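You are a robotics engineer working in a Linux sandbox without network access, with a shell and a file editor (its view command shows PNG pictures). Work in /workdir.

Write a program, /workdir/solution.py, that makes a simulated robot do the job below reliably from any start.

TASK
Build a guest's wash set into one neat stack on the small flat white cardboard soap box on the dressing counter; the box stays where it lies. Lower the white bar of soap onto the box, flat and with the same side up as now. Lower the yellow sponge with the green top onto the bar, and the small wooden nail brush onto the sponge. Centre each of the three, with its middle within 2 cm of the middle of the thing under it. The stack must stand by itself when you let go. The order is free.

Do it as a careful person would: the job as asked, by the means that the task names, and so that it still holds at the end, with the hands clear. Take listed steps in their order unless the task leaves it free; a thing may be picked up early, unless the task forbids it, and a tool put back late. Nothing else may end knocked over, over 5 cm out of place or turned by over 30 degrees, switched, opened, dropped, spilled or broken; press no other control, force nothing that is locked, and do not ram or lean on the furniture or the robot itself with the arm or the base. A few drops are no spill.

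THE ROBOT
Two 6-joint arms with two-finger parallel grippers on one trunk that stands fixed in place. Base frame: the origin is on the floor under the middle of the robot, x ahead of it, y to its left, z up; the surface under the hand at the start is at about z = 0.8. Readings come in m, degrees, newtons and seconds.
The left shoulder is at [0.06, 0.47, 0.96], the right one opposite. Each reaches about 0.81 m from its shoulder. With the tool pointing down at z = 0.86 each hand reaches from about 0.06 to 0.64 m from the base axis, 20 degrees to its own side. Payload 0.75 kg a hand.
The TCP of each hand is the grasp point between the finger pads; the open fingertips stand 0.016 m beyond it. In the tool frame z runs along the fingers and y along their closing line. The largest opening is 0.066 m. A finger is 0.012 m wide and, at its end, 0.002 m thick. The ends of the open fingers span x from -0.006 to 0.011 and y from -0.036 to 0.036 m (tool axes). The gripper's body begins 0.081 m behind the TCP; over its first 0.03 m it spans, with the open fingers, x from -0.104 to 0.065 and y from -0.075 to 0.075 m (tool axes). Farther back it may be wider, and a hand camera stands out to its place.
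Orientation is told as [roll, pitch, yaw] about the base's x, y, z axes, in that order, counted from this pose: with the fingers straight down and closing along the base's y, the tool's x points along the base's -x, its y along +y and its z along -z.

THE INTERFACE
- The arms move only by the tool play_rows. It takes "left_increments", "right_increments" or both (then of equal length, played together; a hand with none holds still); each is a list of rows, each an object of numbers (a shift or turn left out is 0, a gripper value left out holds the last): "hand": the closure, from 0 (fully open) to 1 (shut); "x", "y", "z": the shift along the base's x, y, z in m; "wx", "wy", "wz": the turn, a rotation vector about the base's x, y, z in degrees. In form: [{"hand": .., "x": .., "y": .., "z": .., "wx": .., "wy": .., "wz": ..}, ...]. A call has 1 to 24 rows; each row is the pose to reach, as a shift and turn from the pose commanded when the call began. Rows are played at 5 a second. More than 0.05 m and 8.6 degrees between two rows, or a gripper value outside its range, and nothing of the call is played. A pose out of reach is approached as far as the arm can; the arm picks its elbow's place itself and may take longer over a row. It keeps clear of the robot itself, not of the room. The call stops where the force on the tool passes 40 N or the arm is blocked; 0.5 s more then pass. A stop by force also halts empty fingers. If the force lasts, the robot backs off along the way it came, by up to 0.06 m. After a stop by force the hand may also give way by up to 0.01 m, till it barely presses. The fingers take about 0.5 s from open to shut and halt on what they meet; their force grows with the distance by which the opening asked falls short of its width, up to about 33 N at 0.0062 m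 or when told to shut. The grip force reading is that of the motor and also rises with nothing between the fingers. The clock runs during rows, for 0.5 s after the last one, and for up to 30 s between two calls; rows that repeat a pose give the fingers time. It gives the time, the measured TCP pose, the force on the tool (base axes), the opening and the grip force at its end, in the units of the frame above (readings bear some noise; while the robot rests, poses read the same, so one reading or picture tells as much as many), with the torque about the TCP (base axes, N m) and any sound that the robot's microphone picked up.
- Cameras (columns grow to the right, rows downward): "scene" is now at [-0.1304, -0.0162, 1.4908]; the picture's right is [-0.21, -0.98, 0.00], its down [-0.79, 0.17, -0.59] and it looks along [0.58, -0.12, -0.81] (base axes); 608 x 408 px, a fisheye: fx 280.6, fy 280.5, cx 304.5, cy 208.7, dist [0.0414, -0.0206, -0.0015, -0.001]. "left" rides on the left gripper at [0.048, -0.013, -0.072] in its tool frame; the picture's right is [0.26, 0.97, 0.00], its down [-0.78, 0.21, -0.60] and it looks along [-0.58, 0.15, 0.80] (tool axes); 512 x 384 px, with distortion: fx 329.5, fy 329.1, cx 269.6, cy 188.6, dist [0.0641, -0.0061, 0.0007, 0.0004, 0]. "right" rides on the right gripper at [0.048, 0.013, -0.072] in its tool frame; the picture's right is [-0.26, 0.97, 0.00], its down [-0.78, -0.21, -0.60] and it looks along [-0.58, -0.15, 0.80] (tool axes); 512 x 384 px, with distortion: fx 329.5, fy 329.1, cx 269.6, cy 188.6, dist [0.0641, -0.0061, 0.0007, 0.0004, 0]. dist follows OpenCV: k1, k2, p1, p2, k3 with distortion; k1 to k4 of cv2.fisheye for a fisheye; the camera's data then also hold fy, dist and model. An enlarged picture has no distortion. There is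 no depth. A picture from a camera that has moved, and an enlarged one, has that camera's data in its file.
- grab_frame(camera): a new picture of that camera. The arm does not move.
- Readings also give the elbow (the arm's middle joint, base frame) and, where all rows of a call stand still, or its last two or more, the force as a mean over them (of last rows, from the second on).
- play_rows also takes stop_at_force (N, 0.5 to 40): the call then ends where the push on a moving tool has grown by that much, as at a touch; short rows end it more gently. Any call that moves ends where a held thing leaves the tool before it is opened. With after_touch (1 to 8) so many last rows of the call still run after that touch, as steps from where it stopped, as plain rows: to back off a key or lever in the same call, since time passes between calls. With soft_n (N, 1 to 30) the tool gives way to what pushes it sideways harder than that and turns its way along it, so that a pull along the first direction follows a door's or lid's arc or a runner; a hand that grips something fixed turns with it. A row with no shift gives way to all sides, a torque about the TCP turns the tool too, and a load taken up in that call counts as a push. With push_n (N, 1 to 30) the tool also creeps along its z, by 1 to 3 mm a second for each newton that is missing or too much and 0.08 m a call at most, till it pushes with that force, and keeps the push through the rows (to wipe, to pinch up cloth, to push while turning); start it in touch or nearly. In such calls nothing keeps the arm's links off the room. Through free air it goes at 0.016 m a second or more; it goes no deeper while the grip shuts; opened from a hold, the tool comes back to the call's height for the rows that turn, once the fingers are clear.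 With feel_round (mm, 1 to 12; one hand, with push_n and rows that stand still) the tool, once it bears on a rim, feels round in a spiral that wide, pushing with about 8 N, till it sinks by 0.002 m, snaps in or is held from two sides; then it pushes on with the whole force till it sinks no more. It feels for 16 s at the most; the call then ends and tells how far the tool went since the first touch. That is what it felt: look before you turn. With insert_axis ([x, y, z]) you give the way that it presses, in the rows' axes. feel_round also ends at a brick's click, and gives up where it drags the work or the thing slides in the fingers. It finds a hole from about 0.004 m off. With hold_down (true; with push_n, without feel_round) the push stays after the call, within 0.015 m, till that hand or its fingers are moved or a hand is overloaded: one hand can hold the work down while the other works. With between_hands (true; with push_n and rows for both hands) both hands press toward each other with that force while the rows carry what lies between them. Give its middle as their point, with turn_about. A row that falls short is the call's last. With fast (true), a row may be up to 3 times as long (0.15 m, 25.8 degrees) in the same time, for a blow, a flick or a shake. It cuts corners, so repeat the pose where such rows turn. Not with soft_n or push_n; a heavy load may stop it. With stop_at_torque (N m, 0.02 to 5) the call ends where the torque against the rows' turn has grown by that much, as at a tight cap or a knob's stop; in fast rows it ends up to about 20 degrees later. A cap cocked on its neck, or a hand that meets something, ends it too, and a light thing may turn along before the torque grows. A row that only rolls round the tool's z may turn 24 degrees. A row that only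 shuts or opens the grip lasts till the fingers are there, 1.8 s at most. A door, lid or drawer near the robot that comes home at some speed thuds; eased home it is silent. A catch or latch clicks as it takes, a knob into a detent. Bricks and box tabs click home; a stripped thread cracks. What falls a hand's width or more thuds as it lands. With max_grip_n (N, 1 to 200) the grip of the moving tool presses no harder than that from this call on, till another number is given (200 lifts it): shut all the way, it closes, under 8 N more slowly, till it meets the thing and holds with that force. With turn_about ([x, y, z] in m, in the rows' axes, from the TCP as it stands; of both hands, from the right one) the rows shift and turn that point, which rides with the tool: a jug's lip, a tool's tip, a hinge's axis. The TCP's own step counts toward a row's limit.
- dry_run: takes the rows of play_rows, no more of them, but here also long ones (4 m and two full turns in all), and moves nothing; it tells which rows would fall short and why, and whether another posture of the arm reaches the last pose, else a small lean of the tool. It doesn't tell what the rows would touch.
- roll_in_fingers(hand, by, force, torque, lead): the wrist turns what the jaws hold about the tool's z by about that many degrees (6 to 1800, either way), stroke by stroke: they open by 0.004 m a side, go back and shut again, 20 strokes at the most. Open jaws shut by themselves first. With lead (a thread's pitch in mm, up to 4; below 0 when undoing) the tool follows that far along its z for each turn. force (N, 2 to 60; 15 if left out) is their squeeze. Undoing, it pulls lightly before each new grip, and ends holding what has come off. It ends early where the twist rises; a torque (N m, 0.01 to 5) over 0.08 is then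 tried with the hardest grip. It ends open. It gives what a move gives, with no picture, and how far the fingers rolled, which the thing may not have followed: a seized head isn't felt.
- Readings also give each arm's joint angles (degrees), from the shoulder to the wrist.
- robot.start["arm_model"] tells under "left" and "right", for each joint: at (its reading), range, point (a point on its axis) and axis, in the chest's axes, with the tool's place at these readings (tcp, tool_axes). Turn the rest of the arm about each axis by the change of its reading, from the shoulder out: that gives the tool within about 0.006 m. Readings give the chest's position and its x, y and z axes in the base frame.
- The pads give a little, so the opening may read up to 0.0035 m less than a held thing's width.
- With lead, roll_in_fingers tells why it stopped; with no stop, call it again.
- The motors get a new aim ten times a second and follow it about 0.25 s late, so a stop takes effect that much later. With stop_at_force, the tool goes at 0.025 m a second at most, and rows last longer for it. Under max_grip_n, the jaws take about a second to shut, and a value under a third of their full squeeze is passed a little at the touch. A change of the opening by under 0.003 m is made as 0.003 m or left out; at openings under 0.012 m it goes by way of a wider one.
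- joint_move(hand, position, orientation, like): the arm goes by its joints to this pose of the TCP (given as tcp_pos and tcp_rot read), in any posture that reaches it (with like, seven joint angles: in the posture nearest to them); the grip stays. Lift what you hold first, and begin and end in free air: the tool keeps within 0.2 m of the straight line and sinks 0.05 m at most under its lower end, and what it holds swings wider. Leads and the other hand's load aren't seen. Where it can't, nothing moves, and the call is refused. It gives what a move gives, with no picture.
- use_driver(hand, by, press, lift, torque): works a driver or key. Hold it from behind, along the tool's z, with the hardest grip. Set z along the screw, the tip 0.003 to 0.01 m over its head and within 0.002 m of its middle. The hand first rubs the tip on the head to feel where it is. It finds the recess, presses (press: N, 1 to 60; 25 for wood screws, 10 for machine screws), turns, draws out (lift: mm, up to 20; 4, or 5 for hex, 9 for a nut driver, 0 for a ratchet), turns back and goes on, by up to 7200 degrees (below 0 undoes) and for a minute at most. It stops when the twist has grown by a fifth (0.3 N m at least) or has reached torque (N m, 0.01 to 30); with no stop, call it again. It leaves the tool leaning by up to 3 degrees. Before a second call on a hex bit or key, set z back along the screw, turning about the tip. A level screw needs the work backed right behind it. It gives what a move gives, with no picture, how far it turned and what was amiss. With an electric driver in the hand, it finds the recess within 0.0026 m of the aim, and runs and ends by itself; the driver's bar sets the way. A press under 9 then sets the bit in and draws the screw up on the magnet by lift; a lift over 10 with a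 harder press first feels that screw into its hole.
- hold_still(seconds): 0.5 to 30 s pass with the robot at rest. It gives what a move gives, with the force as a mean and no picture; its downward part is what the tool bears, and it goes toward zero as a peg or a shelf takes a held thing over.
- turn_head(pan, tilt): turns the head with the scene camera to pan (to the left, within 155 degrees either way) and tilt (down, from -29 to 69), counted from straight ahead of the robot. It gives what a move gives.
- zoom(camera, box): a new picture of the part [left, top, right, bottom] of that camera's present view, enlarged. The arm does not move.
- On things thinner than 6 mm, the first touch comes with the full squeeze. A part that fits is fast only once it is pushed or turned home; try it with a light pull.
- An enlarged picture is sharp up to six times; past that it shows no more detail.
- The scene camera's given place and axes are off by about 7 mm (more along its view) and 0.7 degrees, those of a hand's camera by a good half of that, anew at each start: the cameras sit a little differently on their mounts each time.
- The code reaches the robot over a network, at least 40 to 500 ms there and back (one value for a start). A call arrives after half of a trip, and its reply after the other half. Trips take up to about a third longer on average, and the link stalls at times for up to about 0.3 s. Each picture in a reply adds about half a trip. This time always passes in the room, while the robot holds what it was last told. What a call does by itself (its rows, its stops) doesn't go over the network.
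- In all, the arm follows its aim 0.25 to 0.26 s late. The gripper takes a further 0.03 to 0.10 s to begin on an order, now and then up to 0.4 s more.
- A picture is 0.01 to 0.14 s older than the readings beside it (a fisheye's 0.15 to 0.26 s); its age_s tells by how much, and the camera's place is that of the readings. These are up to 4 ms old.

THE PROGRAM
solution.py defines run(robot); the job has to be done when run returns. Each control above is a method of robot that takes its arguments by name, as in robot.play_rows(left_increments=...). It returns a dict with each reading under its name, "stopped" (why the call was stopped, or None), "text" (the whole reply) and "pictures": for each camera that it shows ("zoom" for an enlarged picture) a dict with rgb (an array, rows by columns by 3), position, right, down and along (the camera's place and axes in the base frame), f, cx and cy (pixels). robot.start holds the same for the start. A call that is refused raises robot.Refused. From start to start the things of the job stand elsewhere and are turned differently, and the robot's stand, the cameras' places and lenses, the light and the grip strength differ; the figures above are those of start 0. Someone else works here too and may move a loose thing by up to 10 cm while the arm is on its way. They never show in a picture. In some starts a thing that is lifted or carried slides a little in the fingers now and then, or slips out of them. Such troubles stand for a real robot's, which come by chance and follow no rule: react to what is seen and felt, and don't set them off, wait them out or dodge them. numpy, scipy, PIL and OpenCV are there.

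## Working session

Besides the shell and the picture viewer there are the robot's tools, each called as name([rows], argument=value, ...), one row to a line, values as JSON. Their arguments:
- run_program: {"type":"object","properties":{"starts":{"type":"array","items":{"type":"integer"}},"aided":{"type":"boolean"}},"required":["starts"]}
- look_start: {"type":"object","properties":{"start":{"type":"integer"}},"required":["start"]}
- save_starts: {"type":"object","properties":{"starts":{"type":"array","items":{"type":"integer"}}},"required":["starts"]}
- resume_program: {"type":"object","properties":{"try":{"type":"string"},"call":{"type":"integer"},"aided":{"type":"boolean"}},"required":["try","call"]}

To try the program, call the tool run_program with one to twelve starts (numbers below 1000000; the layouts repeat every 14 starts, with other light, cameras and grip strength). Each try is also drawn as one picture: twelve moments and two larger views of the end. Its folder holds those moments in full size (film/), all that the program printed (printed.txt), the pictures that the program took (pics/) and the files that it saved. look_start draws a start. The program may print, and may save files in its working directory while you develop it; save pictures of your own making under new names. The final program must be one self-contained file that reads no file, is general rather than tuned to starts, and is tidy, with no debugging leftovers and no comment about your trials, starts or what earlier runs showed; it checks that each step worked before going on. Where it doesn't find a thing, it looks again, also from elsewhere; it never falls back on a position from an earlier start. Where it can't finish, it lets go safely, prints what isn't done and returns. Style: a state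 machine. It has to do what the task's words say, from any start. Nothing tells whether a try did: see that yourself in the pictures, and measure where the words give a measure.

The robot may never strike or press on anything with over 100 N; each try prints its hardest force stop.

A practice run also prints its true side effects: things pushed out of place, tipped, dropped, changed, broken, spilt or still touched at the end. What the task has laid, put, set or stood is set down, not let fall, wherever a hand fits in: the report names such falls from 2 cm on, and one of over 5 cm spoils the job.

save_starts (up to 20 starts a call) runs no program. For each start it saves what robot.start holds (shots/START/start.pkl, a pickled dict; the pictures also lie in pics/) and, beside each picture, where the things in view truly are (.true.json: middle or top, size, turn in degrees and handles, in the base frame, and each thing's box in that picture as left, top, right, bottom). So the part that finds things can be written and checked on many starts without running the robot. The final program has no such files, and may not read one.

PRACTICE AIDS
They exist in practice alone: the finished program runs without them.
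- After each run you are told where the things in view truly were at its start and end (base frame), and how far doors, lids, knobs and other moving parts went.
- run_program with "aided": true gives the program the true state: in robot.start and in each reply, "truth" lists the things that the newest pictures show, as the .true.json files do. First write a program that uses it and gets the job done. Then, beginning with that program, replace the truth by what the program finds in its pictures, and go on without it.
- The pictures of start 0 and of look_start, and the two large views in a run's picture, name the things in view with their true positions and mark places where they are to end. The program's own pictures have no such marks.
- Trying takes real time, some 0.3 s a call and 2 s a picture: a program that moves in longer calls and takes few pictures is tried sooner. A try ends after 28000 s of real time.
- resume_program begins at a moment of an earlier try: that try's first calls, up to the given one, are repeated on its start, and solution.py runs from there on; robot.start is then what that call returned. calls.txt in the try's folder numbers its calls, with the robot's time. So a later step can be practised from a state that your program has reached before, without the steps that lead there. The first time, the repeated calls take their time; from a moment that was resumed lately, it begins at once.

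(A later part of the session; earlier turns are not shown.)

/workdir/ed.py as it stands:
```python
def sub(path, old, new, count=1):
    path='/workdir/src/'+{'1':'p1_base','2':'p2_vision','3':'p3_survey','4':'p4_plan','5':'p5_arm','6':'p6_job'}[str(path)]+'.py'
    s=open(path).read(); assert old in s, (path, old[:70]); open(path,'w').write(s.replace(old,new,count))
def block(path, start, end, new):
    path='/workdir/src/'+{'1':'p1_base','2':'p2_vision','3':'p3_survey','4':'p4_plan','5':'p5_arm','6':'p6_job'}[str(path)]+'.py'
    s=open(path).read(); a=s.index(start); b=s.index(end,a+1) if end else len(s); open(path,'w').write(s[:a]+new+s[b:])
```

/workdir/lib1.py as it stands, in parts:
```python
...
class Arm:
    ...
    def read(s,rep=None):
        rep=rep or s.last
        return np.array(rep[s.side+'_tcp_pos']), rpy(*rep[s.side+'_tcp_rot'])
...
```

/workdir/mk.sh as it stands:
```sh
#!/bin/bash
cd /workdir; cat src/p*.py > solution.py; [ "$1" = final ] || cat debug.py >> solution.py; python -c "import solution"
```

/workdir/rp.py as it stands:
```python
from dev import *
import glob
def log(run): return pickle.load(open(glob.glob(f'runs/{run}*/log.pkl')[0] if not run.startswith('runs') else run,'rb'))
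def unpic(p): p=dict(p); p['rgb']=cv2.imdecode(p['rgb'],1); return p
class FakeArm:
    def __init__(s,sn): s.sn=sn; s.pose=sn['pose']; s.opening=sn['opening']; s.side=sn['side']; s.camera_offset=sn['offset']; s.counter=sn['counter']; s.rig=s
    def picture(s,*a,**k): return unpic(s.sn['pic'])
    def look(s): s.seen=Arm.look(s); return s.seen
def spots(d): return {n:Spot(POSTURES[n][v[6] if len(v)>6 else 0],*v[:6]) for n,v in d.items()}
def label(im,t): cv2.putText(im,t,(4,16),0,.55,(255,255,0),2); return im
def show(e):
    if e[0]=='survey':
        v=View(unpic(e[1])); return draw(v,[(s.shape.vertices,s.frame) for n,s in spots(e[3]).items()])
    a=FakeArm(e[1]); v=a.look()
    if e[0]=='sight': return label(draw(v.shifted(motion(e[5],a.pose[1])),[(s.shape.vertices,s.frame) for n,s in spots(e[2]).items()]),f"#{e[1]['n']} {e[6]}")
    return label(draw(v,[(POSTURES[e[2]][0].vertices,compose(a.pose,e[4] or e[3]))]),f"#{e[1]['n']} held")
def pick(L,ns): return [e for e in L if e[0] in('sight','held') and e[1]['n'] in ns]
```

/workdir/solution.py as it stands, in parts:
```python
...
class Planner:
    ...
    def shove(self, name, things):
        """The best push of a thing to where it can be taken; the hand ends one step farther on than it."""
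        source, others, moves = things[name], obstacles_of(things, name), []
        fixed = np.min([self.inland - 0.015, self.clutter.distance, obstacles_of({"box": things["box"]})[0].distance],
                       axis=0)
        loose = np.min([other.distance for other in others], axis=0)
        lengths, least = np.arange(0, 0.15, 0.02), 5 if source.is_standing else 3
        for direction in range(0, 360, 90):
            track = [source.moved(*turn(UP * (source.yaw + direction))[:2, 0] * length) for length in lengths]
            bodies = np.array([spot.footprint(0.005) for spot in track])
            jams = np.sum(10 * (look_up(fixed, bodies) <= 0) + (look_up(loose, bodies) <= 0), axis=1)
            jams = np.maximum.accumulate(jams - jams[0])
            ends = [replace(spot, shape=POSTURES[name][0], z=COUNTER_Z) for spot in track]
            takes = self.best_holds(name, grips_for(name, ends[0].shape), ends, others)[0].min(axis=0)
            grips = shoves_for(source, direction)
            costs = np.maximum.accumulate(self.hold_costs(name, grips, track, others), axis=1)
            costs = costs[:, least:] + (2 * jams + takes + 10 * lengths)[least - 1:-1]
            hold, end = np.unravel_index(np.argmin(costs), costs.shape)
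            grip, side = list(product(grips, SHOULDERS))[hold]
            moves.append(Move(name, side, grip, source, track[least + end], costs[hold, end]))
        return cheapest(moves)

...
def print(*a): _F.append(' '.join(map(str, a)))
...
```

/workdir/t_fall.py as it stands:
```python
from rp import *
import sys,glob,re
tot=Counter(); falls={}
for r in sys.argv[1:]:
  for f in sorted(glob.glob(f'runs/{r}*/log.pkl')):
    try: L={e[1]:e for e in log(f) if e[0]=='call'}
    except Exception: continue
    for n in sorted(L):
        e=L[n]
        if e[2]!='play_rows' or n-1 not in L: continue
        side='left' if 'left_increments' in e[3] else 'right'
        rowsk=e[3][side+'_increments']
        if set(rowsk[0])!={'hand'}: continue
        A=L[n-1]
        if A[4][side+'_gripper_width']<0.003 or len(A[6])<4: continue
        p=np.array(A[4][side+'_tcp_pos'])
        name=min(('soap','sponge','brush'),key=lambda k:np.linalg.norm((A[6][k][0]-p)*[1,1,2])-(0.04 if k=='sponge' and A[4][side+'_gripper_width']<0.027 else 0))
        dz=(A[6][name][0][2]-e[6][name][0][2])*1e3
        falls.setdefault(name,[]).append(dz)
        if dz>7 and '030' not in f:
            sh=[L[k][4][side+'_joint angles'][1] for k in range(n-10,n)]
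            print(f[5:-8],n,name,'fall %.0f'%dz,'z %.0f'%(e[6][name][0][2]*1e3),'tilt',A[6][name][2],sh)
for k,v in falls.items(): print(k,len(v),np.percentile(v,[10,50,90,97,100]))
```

View /workdir/v/a.png

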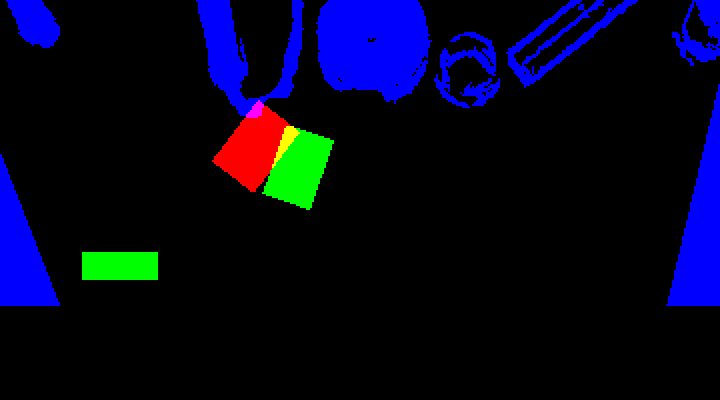

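```bash
cd /workdir && python3 - <<'EOF'
from ed import *
sub(4,'''            costs = costs[:, least:] + (2 * jams + takes + 10 * lengths)[least - 1:-1]
''','''            blocked = costs[:, :1] > 20
            costs = costs[:, least:] + 50 * blocked + (2 * jams + takes + 10 * lengths)[least - 1:-1]
''')
EOF
python3 t_sh.py 035_start67 0 sponge 034_start67 | tail -1; ./mk.sh final; awk 'length>120{print FILENAME": "FNR}' solution.py; python3 -m pyflakes solution.py 2>&1 | head; ./mk.sh; rm -rf src_v24; cp -r src src_v24
```

```text
Grip(heading=0, lean=0, offset=(np.float64(-0.076), np.float64(-0.0)), tips=0.012, opening=0.024, cost=0.5, force=0.0, widths=(0.0, 0.0), flip=0.0) 36.01374164745111 0.5632760842766609 0.14263201197270653
python3.13: No module named pyflakes
```

run_program(starts=[56,57,58,59,60,61,62,63,65,66], aided=true)

```text
start 56: the program ran to its end; ended at 283 s after 223 calls; force stops 0; side effects: none; picture: runs/036_start56/film.png
truly, at the start (base frame, m): bar of soap middle [0.478, 0.004, 0.815], turned 0.0 degrees; soap box middle [0.483, 0.173, 0.817], turned -104.0 degrees; sponge middle [0.364, 0.212, 0.816]; nail brush middle [0.344, 0.008, 0.817], turned 0.0 degrees; silver bangle middle [0.585, -0.135, 0.806], turned -90.0 degrees; powder brush middle [0.65, 0.39, 0.873], turned -90.0 degrees; gold ring middle [0.62, -0.02, 0.807], turned -90.0 degrees; trinket dish middle [0.62, -0.02, 0.809], turned -90.0 degrees; wide counter drawer middle [0.491, -0.19, 0.685], slid to 0.0 (shut 0.0, open 0.41); comb middle [0.64, -0.265, 0.802], turned -52.0 degrees; top middle drawer middle [0.492, 0.28, 0.667], slid to 0.0 (shut 0.0, open 0.41); plum hair dryer middle [0.687, 0.227, 0.833], turned -90.0 degrees
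truly, at the end (base frame, m): bar of soap middle [0.481, 0.171, 0.849], turned -104.0 degrees; soap box middle [0.483, 0.173, 0.817], turned -104.0 degrees; sponge middle [0.479, 0.175, 0.88]; nail brush middle [0.479, 0.177, 0.912], turned -112.0 degrees; lid middle [0.625, -0.425, 0.848], turned -80.0 degrees; powder brush middle [0.65, 0.39, 0.873], turned -90.0 degrees; body butter jar middle [0.625, -0.425, 0.825], turned -80.0 degrees; pink hair roller middle [0.62, -0.55, 0.834], turned -90.0 degrees; pink hair roller middle [0.605, -0.615, 0.834], turned -90.0 degrees; toothbrush head middle [0.714, -0.395, 0.992], turned -90.0 degrees; toothbrush button middle [0.7, -0.395, 0.904], slid to -0.0 (shut 0.0, open 0.002); top middle drawer middle [0.492, 0.28, 0.667], slid to 0.0 (shut 0.0, open 0.41); comb middle [0.64, -0.265, 0.802], turned -52.0 degrees; electric toothbrush middle [0.715, -0.395, 0.884], turned -90.0 degrees
truly, parts that move: wide counter drawer slides from 0 (shut) to 410 (open) mm: 0 at the start, 0 to 0 on the way, 0 at the end; top middle drawer slides from 0 (shut) to 410 (open) mm: 0 at the start, 0 to 0 on the way, 0 at the end; toothbrush button slides from 0 (shut) to 2 (open) mm: -0 at the start, -0 to -0 on the way, -0 at the end; dryer switch slides from 0 (shut) to 14 (open) mm: -0 at the start, -0 to -0 on the way, -0 at the end; cleaner start key slides from 0 (shut) to 2 (open) mm: -0 at the start, -0 to -0 on the way, -0 at the end; jewelry cleaner lid turns from 0 (shut) to 104 (open) degrees: -0 at the start, -0 to -0 on the way, -0 at the end
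The stack stands. soap(2,-1,32,y0,t0) sponge(-3,-3,31,y-7,t+0) brush(-2,-0,32,y-1,t1)

start 57: the program ran to its end; ended at 372 s after 291 calls; force stops 0; side effects: none; picture: runs/036_start57/film.png
truly, at the start (base frame, m): bar of soap middle [0.402, -0.04, 0.815], turned 0.0 degrees; soap box middle [0.489, 0.145, 0.817], turned 80.0 degrees; sponge middle [0.32, 0.25, 0.816]; nail brush middle [0.435, -0.107, 0.817], turned 0.0 degrees; silver bangle middle [0.585, -0.135, 0.806], turned -90.0 degrees; dryer switch middle [0.652, 0.171, 0.847], slid to -0.0 (shut 0.0, open 0.014); powder brush middle [0.65, 0.39, 0.873], turned -90.0 degrees; gold ring middle [0.62, -0.02, 0.807], turned -90.0 degrees; trinket dish middle [0.62, -0.02, 0.809], turned -90.0 degrees; wide counter drawer middle [0.491, -0.19, 0.685], slid to 0.0 (shut 0.0, open 0.41); top middle drawer middle [0.492, 0.28, 0.667], slid to 0.0 (shut 0.0, open 0.41)
truly, at the end (base frame, m): bar of soap middle [0.488, 0.145, 0.849], turned -100.0 degrees; soap box middle [0.489, 0.145, 0.817], turned 80.0 degrees; sponge middle [0.484, 0.143, 0.88]; nail brush middle [0.483, 0.143, 0.913], turned 82.0 degrees; lid middle [0.625, -0.425, 0.848], turned -80.0 degrees; powder brush middle [0.65, 0.39, 0.873], turned -90.0 degrees; body butter jar middle [0.625, -0.425, 0.825], turned -80.0 degrees; pink hair roller middle [0.62, -0.55, 0.834], turned -90.0 degrees; pink hair roller middle [0.605, -0.615, 0.834], turned -90.0 degrees; toothbrush head middle [0.714, -0.395, 0.992], turned -90.0 degrees; toothbrush button middle [0.7, -0.395, 0.904], slid to -0.0 (shut 0.0, open 0.002); top middle drawer middle [0.492, 0.28, 0.667], slid to 0.0 (shut 0.0, open 0.41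); comb middle [0.64, -0.265, 0.802], turned -52.0 degrees; electric toothbrush middle [0.715, -0.395, 0.884], turned -90.0 degrees
truly, parts that move: dryer switch slides from 0 (shut) to 14 (open) mm: -0 at the start, -0 to -0 on the way, -0 at the end; wide counter drawer slides from 0 (shut) to 410 (open) mm: 0 at the start, 0 to 0 on the way, 0 at the end; top middle drawer slides from 0 (shut) to 410 (open) mm: 0 at the start, 0 to 0 on the way, 0 at the end; toothbrush button slides from 0 (shut) to 2 (open) mm: -0 at the start, -0 to -0 on the way, -0 at the end; cleaner start key slides from 0 (shut) to 2 (open) mm: -0 at the start, -0 to -0 on the way, -0 at the end; jewelry cleaner lid turns from 0 (shut) to 104 (open) degrees: -0 at the start, -0 to -0 on the way, -0 at the end; second middle drawer slides from 0 (shut) to 410 (open) mm: 0 at the start, 0 to 0 on the way, 0 at the end
The stack stands. soap(0,-1,32,y0,t0) sponge(3,-4,31,y2,t+0) brush(0,-1,33,y0,t1)

start 58: the program ran to its end; ended at 413 s after 306 calls; force stops 0; side effects: none; picture: runs/036_start58/film.png
truly, at the start (base frame, m): bar of soap middle [0.404, -0.082, 0.815], turned 0.0 degrees; soap box middle [0.486, 0.136, 0.817], turned 104.0 degrees; sponge middle [0.326, 0.235, 0.816]; nail brush middle [0.416, -0.015, 0.817], turned 0.0 degrees; silver bangle middle [0.585, -0.135, 0.806], turned -90.0 degrees; dryer switch middle [0.652, 0.171, 0.847], slid to -0.0 (shut 0.0, open 0.014); gold ring middle [0.62, -0.02, 0.807], turned -90.0 degrees; trinket dish middle [0.62, -0.02, 0.809], turned -90.0 degrees; wide counter drawer middle [0.491, -0.19, 0.685], slid to 0.0 (shut 0.0, open 0.41); powder brush middle [0.65, 0.39, 0.873], turned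 -90.0 degrees
truly, at the end (base frame, m): bar of soap middle [0.487, 0.137, 0.849], turned 106.0 degrees; soap box middle [0.486, 0.136, 0.817], turned 104.0 degrees; sponge middle [0.483, 0.137, 0.879]; nail brush middle [0.48, 0.14, 0.912], turned -76.0 degrees; lid middle [0.625, -0.425, 0.848], turned -80.0 degrees; powder brush middle [0.65, 0.39, 0.873], turned -90.0 degrees; body butter jar middle [0.625, -0.425, 0.825], turned -80.0 degrees; pink hair roller middle [0.62, -0.55, 0.834], turned -90.0 degrees; pink hair roller middle [0.605, -0.615, 0.834], turned -90.0 degrees; toothbrush head middle [0.714, -0.395, 0.992], turned -90.0 degrees; toothbrush button middle [0.7, -0.395, 0.904], slid to -0.0 (shut 0.0, open 0.002); top middle drawer middle [0.492, 0.28, 0.667], slid to 0.0 (shut 0.0, open 0.41); comb middle [0.64, -0.265, 0.802], turned -52.0 degrees; electric toothbrush middle [0.715, -0.395, 0.884], turned -90.0 degrees
truly, parts that move: dryer switch slides from 0 (shut) to 14 (open) mm: -0 at the start, -0 to -0 on the way, -0 at the end; wide counter drawer slides from 0 (shut) to 410 (open) mm: 0 at the start, 0 to 0 on the way, 0 at the end; top middle drawer slides from 0 (shut) to 410 (open) mm: 0 at the start, 0 to 0 on the way, 0 at the end; toothbrush button slides from 0 (shut) to 2 (open) mm: -0 at the start, -0 to -0 on the way, -0 at the end; cleaner start key slides from 0 (shut) to 2 (open) mm: -0 at the start, -0 to -0 on the way, -0 at the end; jewelry cleaner lid turns from 0 (shut) to 104 (open) degrees: -0 at the start, -0 to -0 on the way, -0 at the end; second middle drawer slides from 0 (shut) to 410 (open) mm: 0 at the start, 0 to 0 on the way, 0 at the end
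APPROACH: the soap is not where it was; The stack stands. soap(1,-1,32,y2,t0) sponge(1,4,30,y-4,t+3) brush(4,2,33,y2,t8)

start 59: the program ran to its end; ended at 614 s after 460 calls; force stops 0; side effects: none; picture: runs/036_start59/film.png
truly, at the start (base frame, m): bar of soap middle [0.497, -0.085, 0.815], turned 0.0 degrees; soap box middle [0.433, 0.138, 0.817], turned -76.0 degrees; sponge middle [0.404, 0.03, 0.816]; nail brush middle [0.363, -0.12, 0.817], turned 0.0 degrees; silver bangle middle [0.585, -0.185, 0.806], turned -90.0 degrees; gold ring middle [0.62, -0.07, 0.807], turned -90.0 degrees; trinket dish middle [0.62, -0.07, 0.809], turned -90.0 degrees; wide counter drawer middle [0.491, -0.24, 0.685], slid to 0.0 (shut 0.0, open 0.41); dryer switch middle [0.652, 0.121, 0.847], slid to -0.0 (shut 0.0, open 0.014); comb middle [0.64, -0.315, 0.802], turned -52.0 degrees; powder brush middle [0.65, 0.34, 0.873], turned -90.0 degrees; top middle drawer middle [0.492, 0.23, 0.667], slid to 0.0 (shut 0.0, open 0.41)
truly, at the end (base frame, m): bar of soap middle [0.435, 0.138, 0.849], turned -76.0 degrees; soap box middle [0.433, 0.138, 0.817], turned -76.0 degrees; sponge middle [0.442, 0.145, 0.879]; nail brush middle [0.434, 0.141, 0.912], turned -75.0 degrees; lid middle [0.625, -0.475, 0.848], turned -80.0 degrees; powder brush middle [0.65, 0.34, 0.873], turned -90.0 degrees; body butter jar middle [0.625, -0.475, 0.825], turned -80.0 degrees; toothbrush head middle [0.714, -0.445, 0.992], turned -90.0 degrees; pink hair roller middle [0.62, -0.6, 0.834], turned -90.0 degrees; comb middle [0.64, -0.315, 0.802], turned -52.0 degrees; silver bangle middle [0.585, -0.185, 0.806], turned -90.0 degrees; pink hair roller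 middle [0.605, -0.665, 0.834], turned -90.0 degrees; wide counter drawer middle [0.491, -0.24, 0.685], slid to 0.0 (shut 0.0, open 0.41)
truly, parts that move: wide counter drawer slides from 0 (shut) to 410 (open) mm: 0 at the start, 0 to 0 on the way, 0 at the end; dryer switch slides from 0 (shut) to 14 (open) mm: -0 at the start, -0 to -0 on the way, -0 at the end; top middle drawer slides from 0 (shut) to 410 (open) mm: 0 at the start, 0 to 0 on the way, 0 at the end; cleaner start key slides from 0 (shut) to 2 (open) mm: -0 at the start, -0 to -0 on the way, -0 at the end; jewelry cleaner lid turns from 0 (shut) to 104 (open) degrees: -0 at the start, -0 to -0 on the way, -0 at the end; second middle drawer slides from 0 (shut) to 410 (open) mm: 0 at the start, 0 to 0 on the way, 0 at the end
APPROACH: the brush has moved; CARRY: a move was stopped: stopped in row 11 (; CARRY: a move was stopped: stopped in row 15 (; The stack stands. soap(0,2,32,y0,t0) sponge(-5,8,30,y6,t+0) brush(2,-9,33,y-5,t79)

start 60: the program ran to its end; ended at 450 s after 346 calls; force stops 0; side effects: none; picture: runs/036_start60/film.png
truly, at the start (base frame, m): bar of soap middle [0.518, 0.018, 0.815], turned 0.0 degrees; soap box middle [0.507, 0.116, 0.817], turned 149.0 degrees; sponge middle [0.467, 0.239, 0.816]; nail brush middle [0.416, -0.106, 0.817], turned 0.0 degrees; pink hair roller middle [0.655, -0.615, 0.834], turned -90.0 degrees; top right drawer middle [0.542, -0.65, 0.668], slid to 0.0 (shut 0.0, open 0.41); pink hair roller middle [0.67, -0.55, 0.834], turned -90.0 degrees; hand mirror middle [0.692, -0.75, 0.806], turned -48.0 degrees; lid middle [0.675, -0.425, 0.848], turned -80.0 degrees; body butter jar middle [0.675, -0.425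, 0.825], turned -80.0 degrees
truly, at the end (base frame, m): bar of soap middle [0.507, 0.119, 0.849], turned -20.0 degrees; soap box middle [0.507, 0.116, 0.817], turned 149.0 degrees; sponge middle [0.501, 0.109, 0.88]; nail brush middle [0.504, 0.117, 0.913], turned 161.0 degrees; lid middle [0.675, -0.425, 0.848], turned -80.0 degrees; powder brush middle [0.7, 0.39, 0.873], turned -90.0 degrees; body butter jar middle [0.675, -0.425, 0.825], turned -80.0 degrees; pink hair roller middle [0.67, -0.55, 0.834], turned -90.0 degrees; pink hair roller middle [0.655, -0.615, 0.834], turned -90.0 degrees
truly, parts that move: top right drawer slides from 0 (shut) to 410 (open) mm: 0 at the start, 0 to 0 on the way, 0 at the end; top middle drawer slides from 0 (shut) to 410 (open) mm: 0 at the start, 0 to 0 on the way, 0 at the end; dryer switch slides from 0 (shut) to 14 (open) mm: -0 at the start, -0 to -0 on the way, -0 at the end; wide counter drawer slides from 0 (shut) to 410 (open) mm: 0 at the start, 0 to 0 on the way, 0 at the end; cleaner start key slides from 0 (shut) to 2 (open) mm: -0 at the start, -0 to -0 on the way, -0 at the end; jewelry cleaner lid turns from 0 (shut) to 104 (open) degrees: -0 at the start, -0 to -0 on the way, -0 at the end; second middle drawer slides from 0 (shut) to 410 (open) mm: 0 at the start, 0 to 0 on the way, 0 at the end; toothbrush button slides from 0 (shut) to 2 (open) mm: -0 at the start, -0 to -0 on the way, -0 at the end
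GRASP: a move was stopped: stopped in row 3 (l; The stack stands. soap(-1,3,32,y11,t0) sponge(-2,-11,31,y1,t+0) brush(0,9,33,y-0,t1)

start 61: the program ran to its end; ended at 521 s after 342 calls; force stops 0; side effects: none; picture: runs/036_start61/film.png
truly, at the start (base frame, m): bar of soap middle [0.437, -0.055, 0.815], turned 0.0 degrees; soap box middle [0.497, 0.147, 0.817], turned 102.0 degrees; sponge middle [0.361, 0.099, 0.816]; nail brush middle [0.368, 0.029, 0.817], turned 0.0 degrees; silver bangle middle [0.585, -0.135, 0.806], turned -90.0 degrees; dryer switch middle [0.652, 0.171, 0.847], slid to -0.0 (shut 0.0, open 0.014); gold ring middle [0.62, -0.02, 0.807], turned -90.0 degrees; trinket dish middle [0.62, -0.02, 0.809], turned -90.0 degrees
truly, at the end (base frame, m): bar of soap middle [0.497, 0.146, 0.849], turned 103.0 degrees; soap box middle [0.497, 0.147, 0.817], turned 102.0 degrees; sponge middle [0.491, 0.151, 0.879]; nail brush middle [0.49, 0.153, 0.912], turned -77.0 degrees; lid middle [0.625, -0.425, 0.848], turned -80.0 degrees; powder brush middle [0.65, 0.39, 0.873], turned -90.0 degrees; body butter jar middle [0.625, -0.425, 0.825], turned -80.0 degrees; pink hair roller middle [0.62, -0.55, 0.834], turned -90.0 degrees; pink hair roller middle [0.605, -0.615, 0.834], turned -90.0 degrees; toothbrush head middle [0.714, -0.395, 0.992], turned -90.0 degrees; top middle drawer middle [0.492, 0.28, 0.667], slid to 0.0 (shut 0.0, open 0.41); comb middle [0.64, -0.265, 0.802], turned -52.0 degrees; electric toothbrush middle [0.715, -0.395, 0.884], turned -90.0 degrees
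truly, parts that move: dryer switch slides from 0 (shut) to 14 (open) mm: -0 at the start, -0 to -0 on the way, -0 at the end; top middle drawer slides from 0 (shut) to 410 (open) mm: 0 at the start, 0 to 0 on the way, 0 at the end; toothbrush button slides from 0 (shut) to 2 (open) mm: -0 at the start, -0 to -0 on the way, -0 at the end; wide counter drawer slides from 0 (shut) to 410 (open) mm: 0 at the start, 0 to 0 on the way, 0 at the end; cleaner start key slides from 0 (shut) to 2 (open) mm: -0 at the start, -0 to -0 on the way, -0 at the end; jewelry cleaner lid turns from 0 (shut) to 104 (open) degrees: -0 at the start, -0 to -0 on the way, -0 at the end; second middle drawer slides from 0 (shut) to 410 (open) mm: 0 at the start, 0 to 0 on the way, 0 at the end
The stack stands. soap(-1,0,32,y1,t0) sponge(6,5,30,y-6,t+3) brush(2,1,33,y6,t7)

start 62: the program ran to its end; ended at 433 s after 300 calls; force stops 0; side effects: none; picture: runs/036_start62/film.png
truly, at the start (base frame, m): bar of soap middle [0.448, -0.116, 0.815], turned 0.0 degrees; soap box middle [0.478, 0.097, 0.817], turned 5.0 degrees; sponge middle [0.358, 0.15, 0.816]; nail brush middle [0.34, -0.056, 0.817], turned 0.0 degrees; silver bangle middle [0.585, -0.135, 0.806], turned -90.0 degrees; gold ring middle [0.62, -0.02, 0.807], turned -90.0 degrees; trinket dish middle [0.62, -0.02, 0.809], turned -90.0 degrees; wide counter drawer middle [0.491, -0.19, 0.685], slid to 0.0 (shut 0.0, open 0.41); comb middle [0.64, -0.265, 0.802], turned -52.0 degrees; dryer switch middle [0.652, 0.171, 0.847], slid to -0.0 (shut 0.0, open 0.014); powder brush middle [0.65, 0.39, 0.873], turned -90.0 degrees
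truly, at the end (base frame, m): bar of soap middle [0.479, 0.095, 0.849], turned -174.0 degrees; soap box middle [0.478, 0.097, 0.817], turned 5.0 degrees; sponge middle [0.474, 0.096, 0.88]; nail brush middle [0.474, 0.095, 0.912], turned 6.0 degrees; lid middle [0.625, -0.425, 0.848], turned -80.0 degrees; powder brush middle [0.65, 0.39, 0.873], turned -90.0 degrees; body butter jar middle [0.625, -0.425, 0.825], turned -80.0 degrees; pink hair roller middle [0.62, -0.55, 0.834], turned -90.0 degrees; pink hair roller middle [0.605, -0.615, 0.834], turned -90.0 degrees; toothbrush head middle [0.714, -0.395, 0.992], turned -90.0 degrees; toothbrush button middle [0.7, -0.395, 0.904], slid to -0.0 (shut 0.0, open 0.002); top middle drawer middle [0.492, 0.28, 0.667], slid to 0.0 (shut 0.0, open 0.41); comb middle [0.64, -0.265, 0.802], turned -52.0 degrees
truly, parts that move: wide counter drawer slides from 0 (shut) to 410 (open) mm: 0 at the start, 0 to 0 on the way, 0 at the end; dryer switch slides from 0 (shut) to 14 (open) mm: -0 at the start, -0 to -0 on the way, -0 at the end; top middle drawer slides from 0 (shut) to 410 (open) mm: 0 at the start, 0 to 0 on the way, 0 at the end; toothbrush button slides from 0 (shut) to 2 (open) mm: -0 at the start, -0 to -0 on the way, -0 at the end; cleaner start key slides from 0 (shut) to 2 (open) mm: -0 at the start, -0 to -0 on the way, -0 at the end; jewelry cleaner lid turns from 0 (shut) to 104 (open) degrees: -0 at the start, -0 to -0 on the way, -0 at the end
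The stack stands. soap(-1,2,32,y1,t0) sponge(5,-2,31,y-2,t+0) brush(0,1,32,y2,t2)

start 63: the program ran to its end; ended at 303 s after 226 calls; force stops 0; side effects: none; picture: runs/036_start63/film.png
truly, at the start (base frame, m): bar of soap middle [0.498, 0.005, 0.815], turned 0.0 degrees; soap box middle [0.416, 0.115, 0.817], turned 166.0 degrees; sponge middle [0.429, 0.208, 0.816]; nail brush middle [0.321, 0.028, 0.817], turned 0.0 degrees; powder brush middle [0.65, 0.39, 0.873], turned -90.0 degrees; dryer switch middle [0.652, 0.171, 0.847], slid to -0.0 (shut 0.0, open 0.014); silver bangle middle [0.585, -0.135, 0.806], turned -90.0 degrees; top middle drawer middle [0.492, 0.28, 0.667], slid to 0.0 (shut 0.0, open 0.41); gold ring middle [0.62, -0.02, 0.807], turned -90.0 degrees; trinket dish middle [0.62, -0.02, 0.809], turned -90.0 degrees; wide counter drawer middle [0.491, -0.19, 0.685], slid to 0.0 (shut 0.0, open 0.41)
truly, at the end (base frame, m): bar of soap middle [0.418, 0.117, 0.849], turned -15.0 degrees; soap box middle [0.416, 0.115, 0.817], turned 166.0 degrees; sponge middle [0.41, 0.12, 0.88]; nail brush middle [0.412, 0.131, 0.912], turned -14.0 degrees; lid middle [0.625, -0.425, 0.848], turned -80.0 degrees; powder brush middle [0.65, 0.39, 0.873], turned -90.0 degrees; body butter jar middle [0.625, -0.425, 0.825], turned -80.0 degrees; pink hair roller middle [0.62, -0.55, 0.834], turned -90.0 degrees; pink hair roller middle [0.605, -0.615, 0.834], turned -90.0 degrees; toothbrush head middle [0.714, -0.395, 0.992], turned -90.0 degrees; toothbrush button middle [0.7, -0.395, 0.904], slid to -0.0 (shut 0.0, open 0.002); top middle drawer middle [0.492, 0.28, 0.667], slid to 0.0 (shut 0.0, open 0.41);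 comb middle [0.64, -0.265, 0.802], turned -52.0 degrees; electric toothbrush middle [0.715, -0.395, 0.884], turned -90.0 degrees
truly, parts that move: dryer switch slides from 0 (shut) to 14 (open) mm: -0 at the start, -0 to -0 on the way, -0 at the end; top middle drawer slides from 0 (shut) to 410 (open) mm: 0 at the start, 0 to 0 on the way, 0 at the end; wide counter drawer slides from 0 (shut) to 410 (open) mm: 0 at the start, 0 to 0 on the way, 0 at the end; toothbrush button slides from 0 (shut) to 2 (open) mm: -0 at the start, -0 to -0 on the way, -0 at the end; cleaner start key slides from 0 (shut) to 2 (open) mm: -0 at the start, -0 to -0 on the way, -0 at the end; jewelry cleaner lid turns from 0 (shut) to 104 (open) degrees: -0 at the start, -0 to -0 on the way, -0 at the end; second middle drawer slides from 0 (shut) to 410 (open) mm: 0 at the start, 0 to 0 on the way, 0 at the end
The stack stands. soap(1,2,32,y-1,t0) sponge(-9,1,31,y2,t+5) brush(-1,11,32,y-1,t11)

start 65: the program ran to its end; ended at 279 s after 217 calls; force stops 0; side effects: none; picture: runs/036_start65/film.png
truly, at the start (base frame, m): bar of soap middle [0.486, -0.106, 0.815], turned 0.0 degrees; soap box middle [0.412, 0.07, 0.817], turned -169.0 degrees; sponge middle [0.39, 0.291, 0.816]; nail brush middle [0.361, 0.175, 0.817], turned 0.0 degrees; silver bangle middle [0.585, -0.085, 0.806], turned -90.0 degrees; gold ring middle [0.62, 0.03, 0.807], turned -90.0 degrees; trinket dish middle [0.62, 0.03, 0.809], turned -90.0 degrees; wide counter drawer middle [0.491, -0.14, 0.685], slid to 0.0 (shut 0.0, open 0.41); comb middle [0.64, -0.215, 0.802], turned -52.0 degrees; dryer switch middle [0.652, 0.221, 0.847], slid to -0.0 (shut 0.0, open 0.014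); powder brush middle [0.65, 0.44, 0.873], turned -90.0 degrees
truly, at the end (base frame, m): bar of soap middle [0.411, 0.072, 0.849], turned 11.0 degrees; soap box middle [0.412, 0.07, 0.817], turned -169.0 degrees; sponge middle [0.41, 0.077, 0.879]; nail brush middle [0.409, 0.077, 0.912], turned 7.0 degrees; lid middle [0.625, -0.375, 0.848], turned -80.0 degrees; powder brush middle [0.65, 0.44, 0.873], turned -90.0 degrees; pink hair roller middle [0.62, -0.5, 0.834], turned -90.0 degrees; body butter jar middle [0.625, -0.375, 0.825], turned -80.0 degrees; pink hair roller middle [0.605, -0.565, 0.834], turned -90.0 degrees; top middle drawer middle [0.492, 0.33, 0.667], slid to 0.0 (shut 0.0, open 0.41); toothbrush head middle [0.714, -0.345, 0.992], turned -90.0 degrees; toothbrush button middle [0.7, -0.345, 0.904], slid to -0.0 (shut 0.0, open 0.002); dryer switch middle [0.652, 0.221, 0.847], slid to -0.0 (shut 0.0, open 0.014)
truly, parts that move: wide counter drawer slides from 0 (shut) to 410 (open) mm: 0 at the start, 0 to 0 on the way, 0 at the end; dryer switch slides from 0 (shut) to 14 (open) mm: -0 at the start, -0 to -0 on the way, -0 at the end; top middle drawer slides from 0 (shut) to 410 (open) mm: 0 at the start, 0 to 0 on the way, 0 at the end; toothbrush button slides from 0 (shut) to 2 (open) mm: -0 at the start, -0 to -0 on the way, -0 at the end; cleaner start key slides from 0 (shut) to 2 (open) mm: -0 at the start, -0 to -0 on the way, -0 at the end; jewelry cleaner lid turns from 0 (shut) to 104 (open) degrees: -0 at the start, -0 to -0 on the way, -0 at the end; second middle drawer slides from 0 (shut) to 410 (open) mm: 0 at the start, 0 to 0 on the way, 0 at the end
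The stack stands. soap(-1,2,32,y0,t0) sponge(-0,5,30,y-1,t+2) brush(-1,0,33,y-3,t5)

start 66: the program ran to its end; ended at 441 s after 318 calls; force stops 0; side effects: none; picture: runs/036_start66/film.png
truly, at the start (base frame, m): bar of soap middle [0.493, -0.039, 0.815], turned 0.0 degrees; soap box middle [0.359, 0.114, 0.817], turned 176.0 degrees; sponge middle [0.391, 0.261, 0.816]; nail brush middle [0.343, -0.051, 0.817], turned 0.0 degrees; silver bangle middle [0.585, -0.135, 0.806], turned -90.0 degrees; gold ring middle [0.62, -0.02, 0.807], turned -90.0 degrees; trinket dish middle [0.62, -0.02, 0.809], turned -90.0 degrees; wide counter drawer middle [0.491, -0.19, 0.685], slid to 0.0 (shut 0.0, open 0.41); dryer switch middle [0.652, 0.171, 0.847], slid to -0.0 (shut 0.0, open 0.014); comb middle [0.64, -0.265, 0.802], turned -52.0 degrees; cleaner start key middle [0.757, -0.17, 0.902], slid to -0.0 (shut 0.0, open 0.002)
truly, at the end (base frame, m): bar of soap middle [0.358, 0.116, 0.849], turned -3.0 degrees; soap box middle [0.359, 0.114, 0.817], turned 176.0 degrees; sponge middle [0.355, 0.117, 0.88]; nail brush middle [0.353, 0.122, 0.912], turned 0.0 degrees; lid middle [0.625, -0.425, 0.848], turned -80.0 degrees; powder brush middle [0.65, 0.39, 0.873], turned -90.0 degrees; body butter jar middle [0.625, -0.425, 0.825], turned -80.0 degrees; pink hair roller middle [0.62, -0.55, 0.834], turned -90.0 degrees; pink hair roller middle [0.605, -0.615, 0.834], turned -90.0 degrees; toothbrush head middle [0.714, -0.395, 0.992], turned -90.0 degrees; toothbrush button middle [0.7, -0.395, 0.904], slid to -0.0 (shut 0.0, open 0.002); top middle drawer middle [0.492, 0.28, 0.667], slid to 0.0 (shut 0.0, open 0.41);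 comb middle [0.64, -0.265, 0.802], turned -52.0 degrees; electric toothbrush middle [0.715, -0.395, 0.884], turned -90.0 degrees
truly, parts that move: wide counter drawer slides from 0 (shut) to 410 (open) mm: 0 at the start, 0 to 0 on the way, 0 at the end; dryer switch slides from 0 (shut) to 14 (open) mm: -0 at the start, -0 to -0 on the way, -0 at the end; cleaner start key slides from 0 (shut) to 2 (open) mm: -0 at the start, -0 to -0 on the way, -0 at the end; top middle drawer slides from 0 (shut) to 410 (open) mm: 0 at the start, 0 to 0 on the way, 0 at the end; toothbrush button slides from 0 (shut) to 2 (open) mm: -0 at the start, -0 to -0 on the way, -0 at the end; jewelry cleaner lid turns from 0 (shut) to 104 (open) degrees: -0 at the start, -0 to -0 on the way, -0 at the end; second middle drawer slides from 0 (shut) to 410 (open) mm: 0 at the start, 0 to 0 on the way, 0 at the end
APPROACH: the soap has moved; The stack stands. soap(-1,2,32,y1,t0) sponge(-3,1,31,y2,t+2) brush(-2,5,32,y1,t7)
```

```bash
cd /workdir && python3 t_fall.py 036 && ./mk.sh final && sed -n 1,60p solution.py && cat src/p2_vision.py
```

```text
soap 15 [0.  0.  0.6 1.  1. ]
sponge 12 [1.   2.   3.9  5.34 6.  ]
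brush 12 [0.1  2.5  4.   5.34 6.  ]
"""Stack a bar of soap, a sponge and a nail brush on a soap box with two arms.

The head camera surveys the counter, a planner picks the next move (straight onto the stack, or by
way of a free spot where one arm cannot reach both ends), and the hand camera steers each grasp
and measures each target. A new survey after every move checks the outcome.
"""
from collections import Counter
from contextlib import suppress
from copy import copy
from dataclasses import dataclass, field, replace
from enum import Enum, auto
from itertools import product, starmap

import cv2
import numpy as np
from scipy.linalg import block_diag
from scipy.ndimage import gaussian_filter1d, map_coordinates, maximum_filter1d, minimum_filter, minimum_filter1d
from scipy.spatial.transform import Rotation

COUNTER_Z = 0.8
LAYERS = ("box", "soap", "sponge", "brush")
UP = np.array([0.0, 0.0, 1.0])


# ---------------------------------------------------------------------------------- geometry

def turn(vector):
    """Rotation matrix of a rotation vector in degrees."""
    return cv2.Rodrigues(np.radians(np.asarray(vector, float)))[0]


def turn_vector(matrix):
    return Rotation.from_matrix(matrix).as_rotvec(degrees=True)


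def attitude(yaw, lean=0.0, roll=0.0):
    """The tool's axes; with no angles the fingers point down and close along the base's y."""
    angles = np.stack(np.broadcast_arrays(roll, lean, yaw), axis=-1)
    return Rotation.from_euler("xyz", angles, degrees=True).as_matrix() * [-1, 1, -1]


def angles_of(axes):
    """The yaw, lean and roll of the tool's axes."""
    return Rotation.from_matrix(axes * [-1, 1, -1]).as_euler("xyz", degrees=True)[::-1]


def compose(outer, inner):
    """Chain two frames, each a pair of axes and origin."""
    return outer[0] @ inner[0], outer[0] @ inner[1] + outer[1]


def inverse(frame):
    return frame[0].T, -frame[0].T @ frame[1]


def placed(points, frame):
    return points @ frame[0].T + frame[1]


def raised(frame, height):

# ------------------------------------------------------------------------------------ vision

class View:
    """A picture with its camera, and maps of how well each pixel fits each thing's colour."""

    def __init__(self, picture, offset=0.0, counter=None):
        self.picture = picture
        self.position = np.asarray(picture["position"], float) + offset
        self.axes = np.array([picture[axis] for axis in ("right", "down", "along")], float)
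        self.rgb = cv2.GaussianBlur(picture["rgb"].astype(np.float32), (0, 0), 0.9)
        self.height, self.width = self.rgb.shape[:2]
        self.hidden = np.zeros((self.height, self.width), np.uint8)
        self.pixels_per_m = picture["f"] * abs(self.axes[2, 2]) / (self.position[2] - COUNTER_Z)
        self._classify(counter)

    def _classify(self, counter):
        """Colours count relative to the counter's, which takes out the light's cast."""
        log = np.log(self.rgb + 4)
        tones = np.dstack([log[..., 0] - log[..., 1], log[..., 2] - log[..., 1], log.mean(2)])
        samples = tones[::4, ::4].reshape(-1, 3)
        samples = samples[samples[:, 2] > np.percentile(samples[:, 2], 90) - 0.8]
        share = 30 if counter is None else 5
        counter = np.median(samples, axis=0) if counter is None else counter
        for _ in range(3):
            near = np.linalg.norm(samples[:, :2] - counter[:2], axis=1)
            counter = np.median(samples[near <= max(0.05, np.percentile(near, share))], axis=0)
        self.counter = counter
        red, blue, light = np.moveaxis(tones - counter, 2, 0)
        lit = ramp(light, -1.0, -0.7)
        white = ramp(blue - red, 0.04, 0.12) * ramp(red, -0.2, -0.14) * ramp(blue, 0.34, 0.26) * lit
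        green = ramp(red, -0.2, -0.4) * ramp(blue, 0.0, -0.1)
        yellow = ramp(blue + red, -0.2, -0.4) * ramp(blue, -0.25, -0.4)
        wood = ramp(red - blue, 0.13, 0.27) * ramp(red, 0.03, 0.09) * ramp(red, 0.45, 0.35) * lit
        self.tones = red, blue, light
        self.maps = {
            "white": white,
            "green": green,
            "yellow": yellow * (1 - green),
            "sponge": np.maximum(green, yellow),
            "dark": ramp(light, -0.8, -1.2) * (1 - green)}
        lettering = cv2.getStructuringElement(cv2.MORPH_ELLIPSE, (int(0.005 * self.pixels_per_m) * 2 + 1,) * 2)
        self.maps["carton"] = cv2.morphologyEx(white, cv2.MORPH_CLOSE, lettering)
        self.maps["wood"] = cv2.morphologyEx(wood * (1 - yellow), cv2.MORPH_CLOSE, lettering)
        ink = ramp(cv2.morphologyEx(light, cv2.MORPH_BLACKHAT, lettering), 0.1, 0.25)
        self.maps["print"] = cv2.dilate(ink, lettering)
        mottling = cv2.cornerMinEigenVal(light, int(0.004 * self.pixels_per_m) * 2 + 1)
        self.maps["bristles"] = ramp(mottling, 0.025 ** 2, 0.05 ** 2)

    def shifted(self, motion):
        """The same picture with its camera moved by a frame."""
        twin = copy(self)
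        twin.position, twin.axes = motion[0] @ self.position + motion[1], self.axes @ motion[0].T
        return twin

    def project(self, points):
        local = (points - self.position) @ self.axes.T
        flat = local[..., :2] / np.maximum(local[..., 2:], 0.005)
        radius = np.maximum(np.linalg.norm(flat, axis=-1, keepdims=True), 1e-9)
        picture = self.picture
        if picture.get("model") == "fisheye":
            angle = np.arctan(radius)
            flat = flat * angle * np.polyval([*picture["dist"][::-1], 1], angle ** 2) / radius
        elif picture.get("model") == "radial":
            k1, k2 = picture["dist"][:2]
            flat = flat * np.polyval([k2, k1, 1], np.minimum(radius, 1.5) ** 2)
        return flat * [picture["f"], picture.get("fy", picture["f"])] + [picture["cx"], picture["cy"]]

    def outline(self, vertices, frame, count=90):
        """Points of a convex solid, in its own frame, evenly spread along its outline."""
        pixels = self.project(placed(vertices, frame))
        loop = cv2.convexHull(pixels.astype(np.float32), returnPoints=False).ravel()
        loop = np.append(loop, loop[0])
        arc = np.append(0, np.cumsum(np.linalg.norm(np.diff(vertices[loop], axis=0), axis=1)))
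        steps = (np.arange(count) + 0.5) * arc[-1] / count
        return np.column_stack([np.interp(steps, arc, vertices[loop, axis]) for axis in range(3)])

    def silhouette(self, vertices, frame):
        mask = np.zeros((self.height, self.width), np.uint8)
        hull = cv2.convexHull(self.project(placed(vertices, frame)).astype(np.float32))
        return cv2.fillConvexPoly(mask, np.int32(hull * 8), 1, shift=3)

    def layers(self, shape, frame):
        """The colour and the vertices of each part of a thing, the nearest last."""
        return sorted(shape.parts or [(shape.colour, shape.vertices)],
                      key=lambda part: -np.linalg.norm(placed(part[1].mean(axis=0), frame) - self.position))

    def sample(self, image, pixels, outside=0.0):
        return map_coordinates(image, [pixels[..., 1], pixels[..., 0]], output=np.float32, order=1, cval=outside)


def find_edges(view, colour, pixels, blocked, backdrop, span):
    """Seek along an outline's normals for a sharp edge with the colour inside and not outside.

    Against the backdrop, which has that colour too, any sharp edge counts. Gives the normals, the
    distance to the edge along each, its strength, and which were in sight.
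    """
    tangents = np.roll(pixels, -1, axis=0) - np.roll(pixels, 1, axis=0)
    normals = tangents[:, ::-1] * [1, -1] / (np.linalg.norm(tangents, axis=1, keepdims=True) + 1e-9)
    normals *= np.sign(np.sum(normals * (pixels - pixels.mean(axis=0))))
    rim = int(np.clip(np.median(np.linalg.norm(np.diff(pixels, axis=0), axis=1)) * 1.5, 3, 14))
    steps = np.arange(-span - rim - 2, span + 6.01, 0.5)
    lines = pixels[:, None] + steps[:, None] * normals[:, None]
    clear = view.sample(blocked, lines, outside=1.0) < 0.01
    usable = minimum_filter1d(clear, 13, axis=1) & (np.abs(steps) <= span)
    share = gaussian_filter1d(view.sample(view.maps[colour], lines), 2, axis=1)
    inside = maximum_filter1d(share, 2 * rim + 1, axis=1, origin=rim)
    outside = np.roll(share * (1 - view.sample(backdrop, lines)), -6, axis=1)
    gate = np.maximum(inside - outside, 0) * usable
    colours = np.stack([view.sample(view.rgb[..., channel], lines) for channel in range(3)])
    contrast = np.linalg.norm(gaussian_filter1d(np.log(colours + 30), 1.5, axis=2, order=1), axis=0)
    merit = gate * np.sqrt(contrast) * (1 - 0.4 * (steps / span) ** 2)
    best = np.argmax(merit, axis=1)
    strength = (gate * ramp(contrast, 0.003, 0.012))[np.arange(len(pixels)), best]
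    peak = (contrast * (np.abs(steps - steps[best][:, None]) <= 2)) ** 4 + 1e-20
    return normals, peak @ steps / peak.sum(axis=1), strength, usable[:, np.argmin(np.abs(steps))]


def fit(view, shapes, frames_of, mean, information, spans, start=None):
    """Move solids until their outlines lie on the picture's edges, seeking within each span in turn.

    frames_of turns the parameters into a frame for each solid; mean and information are the prior.
    Gives the parameters, their information matrix and the support for each solid.
    """
    values = np.array(mean if start is None else start, float)
    probes = np.diag(0.02 / np.sqrt(np.diag(information)))
    for span in spans:
        frames = frames_of(values)
        probed = [frames_of(values + probe) for probe in probes]
        masks = {name: view.silhouette(shapes[name].vertices, frame) for name, frame in frames.items()}
        rows, misses, weights, support = [], [], [], {}
        for name, frame in frames.items():
            points = view.outline(shapes[name].vertices, frame)
            pixels = view.project(placed(points, frame))
            blocked, backdrop = surroundings(view, name, frames, masks, span)
            normals, miss, strength, in_sight = find_edges(view, shapes[name].colour, pixels, blocked, backdrop, span)
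            shifts = [view.project(placed(points, moved[name])) - pixels for moved in probed]
            rows.append(np.einsum("knc,nc->nk", shifts, normals) / np.diag(probes))
            misses.append(miss)
            weights.append(ramp(strength, 0.15, 0.5))
            on_edge = in_sight & (strength > 0.2) & (np.abs(miss) < 2.5)
            support[name] = Support(in_sight.mean(), on_edge.sum() / max(in_sight.sum(), 1))
        rows, misses, weights = np.vstack(rows), np.concatenate(misses), np.concatenate(weights)
        change, scale = np.zeros(len(values)), max(0.8, span / 4)
        for softness in (4, 2, 1, 1):
            trust = weights / (1 + ((misses - rows @ change) / (softness * scale)) ** 2) / (3 * scale) ** 2
            posterior = information + rows.T @ (rows * trust[:, None])
            change = np.linalg.solve(posterior, rows.T @ (trust * misses) + information @ (mean - values))
        values = values + change
    return values, posterior, support


def surroundings(view, name, frames, masks, span):
    """The pixels in which a solid's outline cannot be seen, and those with its own colour behind it.

    The soap's faint rim against the white box counts only in the last, fine steps of a fit, and
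    the box's rim close beside it not at all.
    """
    blocked, backdrop, point = view.hidden.copy(), np.zeros_like(view.hidden), frames[name][1]
    margin = np.ones((int(0.005 * view.pixels_per_m) * 2 + 1,) * 2)
    for other in frames.keys() - {name}:
        other_point = frames[other][1]
        if abs(other_point[2] - point[2]) > 0.02:
            in_front = other_point[2] > point[2]
        else:
            in_front = np.linalg.norm(other_point - view.position) < np.linalg.norm(point - view.position)
        alike, fine = {name, other} == {"soap", "box"}, span < 0.004 * view.pixels_per_m
        if alike and fine and in_front:
            blocked |= cv2.dilate(masks[other], margin)
        elif alike and fine:
            backdrop |= cv2.dilate(masks[other], margin)
        elif alike or in_front:
            blocked |= masks[other]
    return blocked, backdrop


def lettering(view, frame):
    """Where the lettering on the soap's top lies off its middle, in its frame; None if none shows."""
    cell = 0.0004
    points = np.stack(np.broadcast_arrays(np.arange(-0.033, 0.033, cell)[:, None],
                                          np.arange(-0.015, 0.015, cell), 0.0), axis=-1)
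    pixels = view.project(placed(points + UP * SOAP.size[2], frame))
    clear = view.sample(view.hidden, pixels, outside=1.0) < 0.01
    ink = cv2.morphologyEx(view.sample(view.tones[2], pixels), cv2.MORPH_BLACKHAT, np.ones((9, 9)))
    ink = ramp(ink, 0.035, 0.06) * minimum_filter(clear, 9, mode="constant")
    if ink.sum() * cell ** 2 < 2e-5:
        return None
    return np.average(points.reshape(-1, 3), axis=0, weights=ink.ravel()) * [clear.mean() > 0.9, 1, 0]


def overlap(first, second):
    """How far two maps agree, from 0 to 1."""
    return np.minimum(first, second).sum() / max(np.maximum(first, second).sum(), 1.0)


def rocked(view, spot):
    """The soap's spot, tilted about its middle as its lettering shows; its outline tells too little."""
    offset, half = lettering(view, spot.frame), SOAP.size[2] / 2
    if offset is None or np.linalg.norm(offset * [0.5, 1, 0]) < 0.0016:
        return spot
    top = spot.frame[0] @ (offset + UP * half)
    top /= np.linalg.norm(top)
    tilt = np.degrees(np.cross(UP, top) / np.sinc(np.arccos(top[2]) / np.pi))
    return Spot(SOAP, *(placed(UP * half, spot.frame) - top * half), spot.yaw, *tilt[:2])


@dataclass(frozen=True)
class Support:
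    """The share of an outline that is in sight, and the share of that which lies on edges."""
    in_sight: float
    confirmed: float


def confirmed(support):
    """The share of all outlines in sight that lies on edges; little in sight counts for less."""
    return sum(share.in_sight * share.confirmed for share in support.values()) / max(
        sum(share.in_sight for share in support.values()), 0.35)
```

```bash
cd /workdir && cat > lint.py <<'EOF'
import ast,re
s=open('solution.py').read(); t=ast.parse(s)
names=[]
for n in ast.walk(t):
    if isinstance(n,(ast.Import,ast.ImportFrom)): names+=[(a.asname or a.name) for a in n.names]
    if isinstance(n,(ast.FunctionDef,ast.ClassDef)): names.append(n.name)
for n in t.body:
    if isinstance(n,ast.Assign): names+=[x.id for x in ast.walk(n.targets[0]) if isinstance(x,ast.Name)]
for n in ast.walk(t):
    if isinstance(n,ast.Attribute) and isinstance(n.ctx,ast.Store): names.append(n.attr)
print('once only:',[n for n in dict.fromkeys(names) if len(re.findall(r'\b'+n+r'\b',s,re.I if n.islower() else 0))<2])
for f in ast.walk(t):
    if isinstance(f,ast.FunctionDef):
        st={x.id for x in ast.walk(f) if isinstance(x,ast.Name) and isinstance(x.ctx,ast.Store)}|{a.arg for a in f.args.args}
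        ld={x.id for x in ast.walk(f) if isinstance(x,ast.Name) and isinstance(x.ctx,ast.Load)}
        if st-ld-{'_','self'}: print(f.name,st-ld)
print('long',[i+1 for i,l in enumerate(s.split('\n')) if len(l)>120],'lines',s.count('\n'), re.findall(r'truth|open\(|pickle|DEBUG',s))
EOF
python3 lint.py
```

```text
once only: []
long [] lines 1625 []
```

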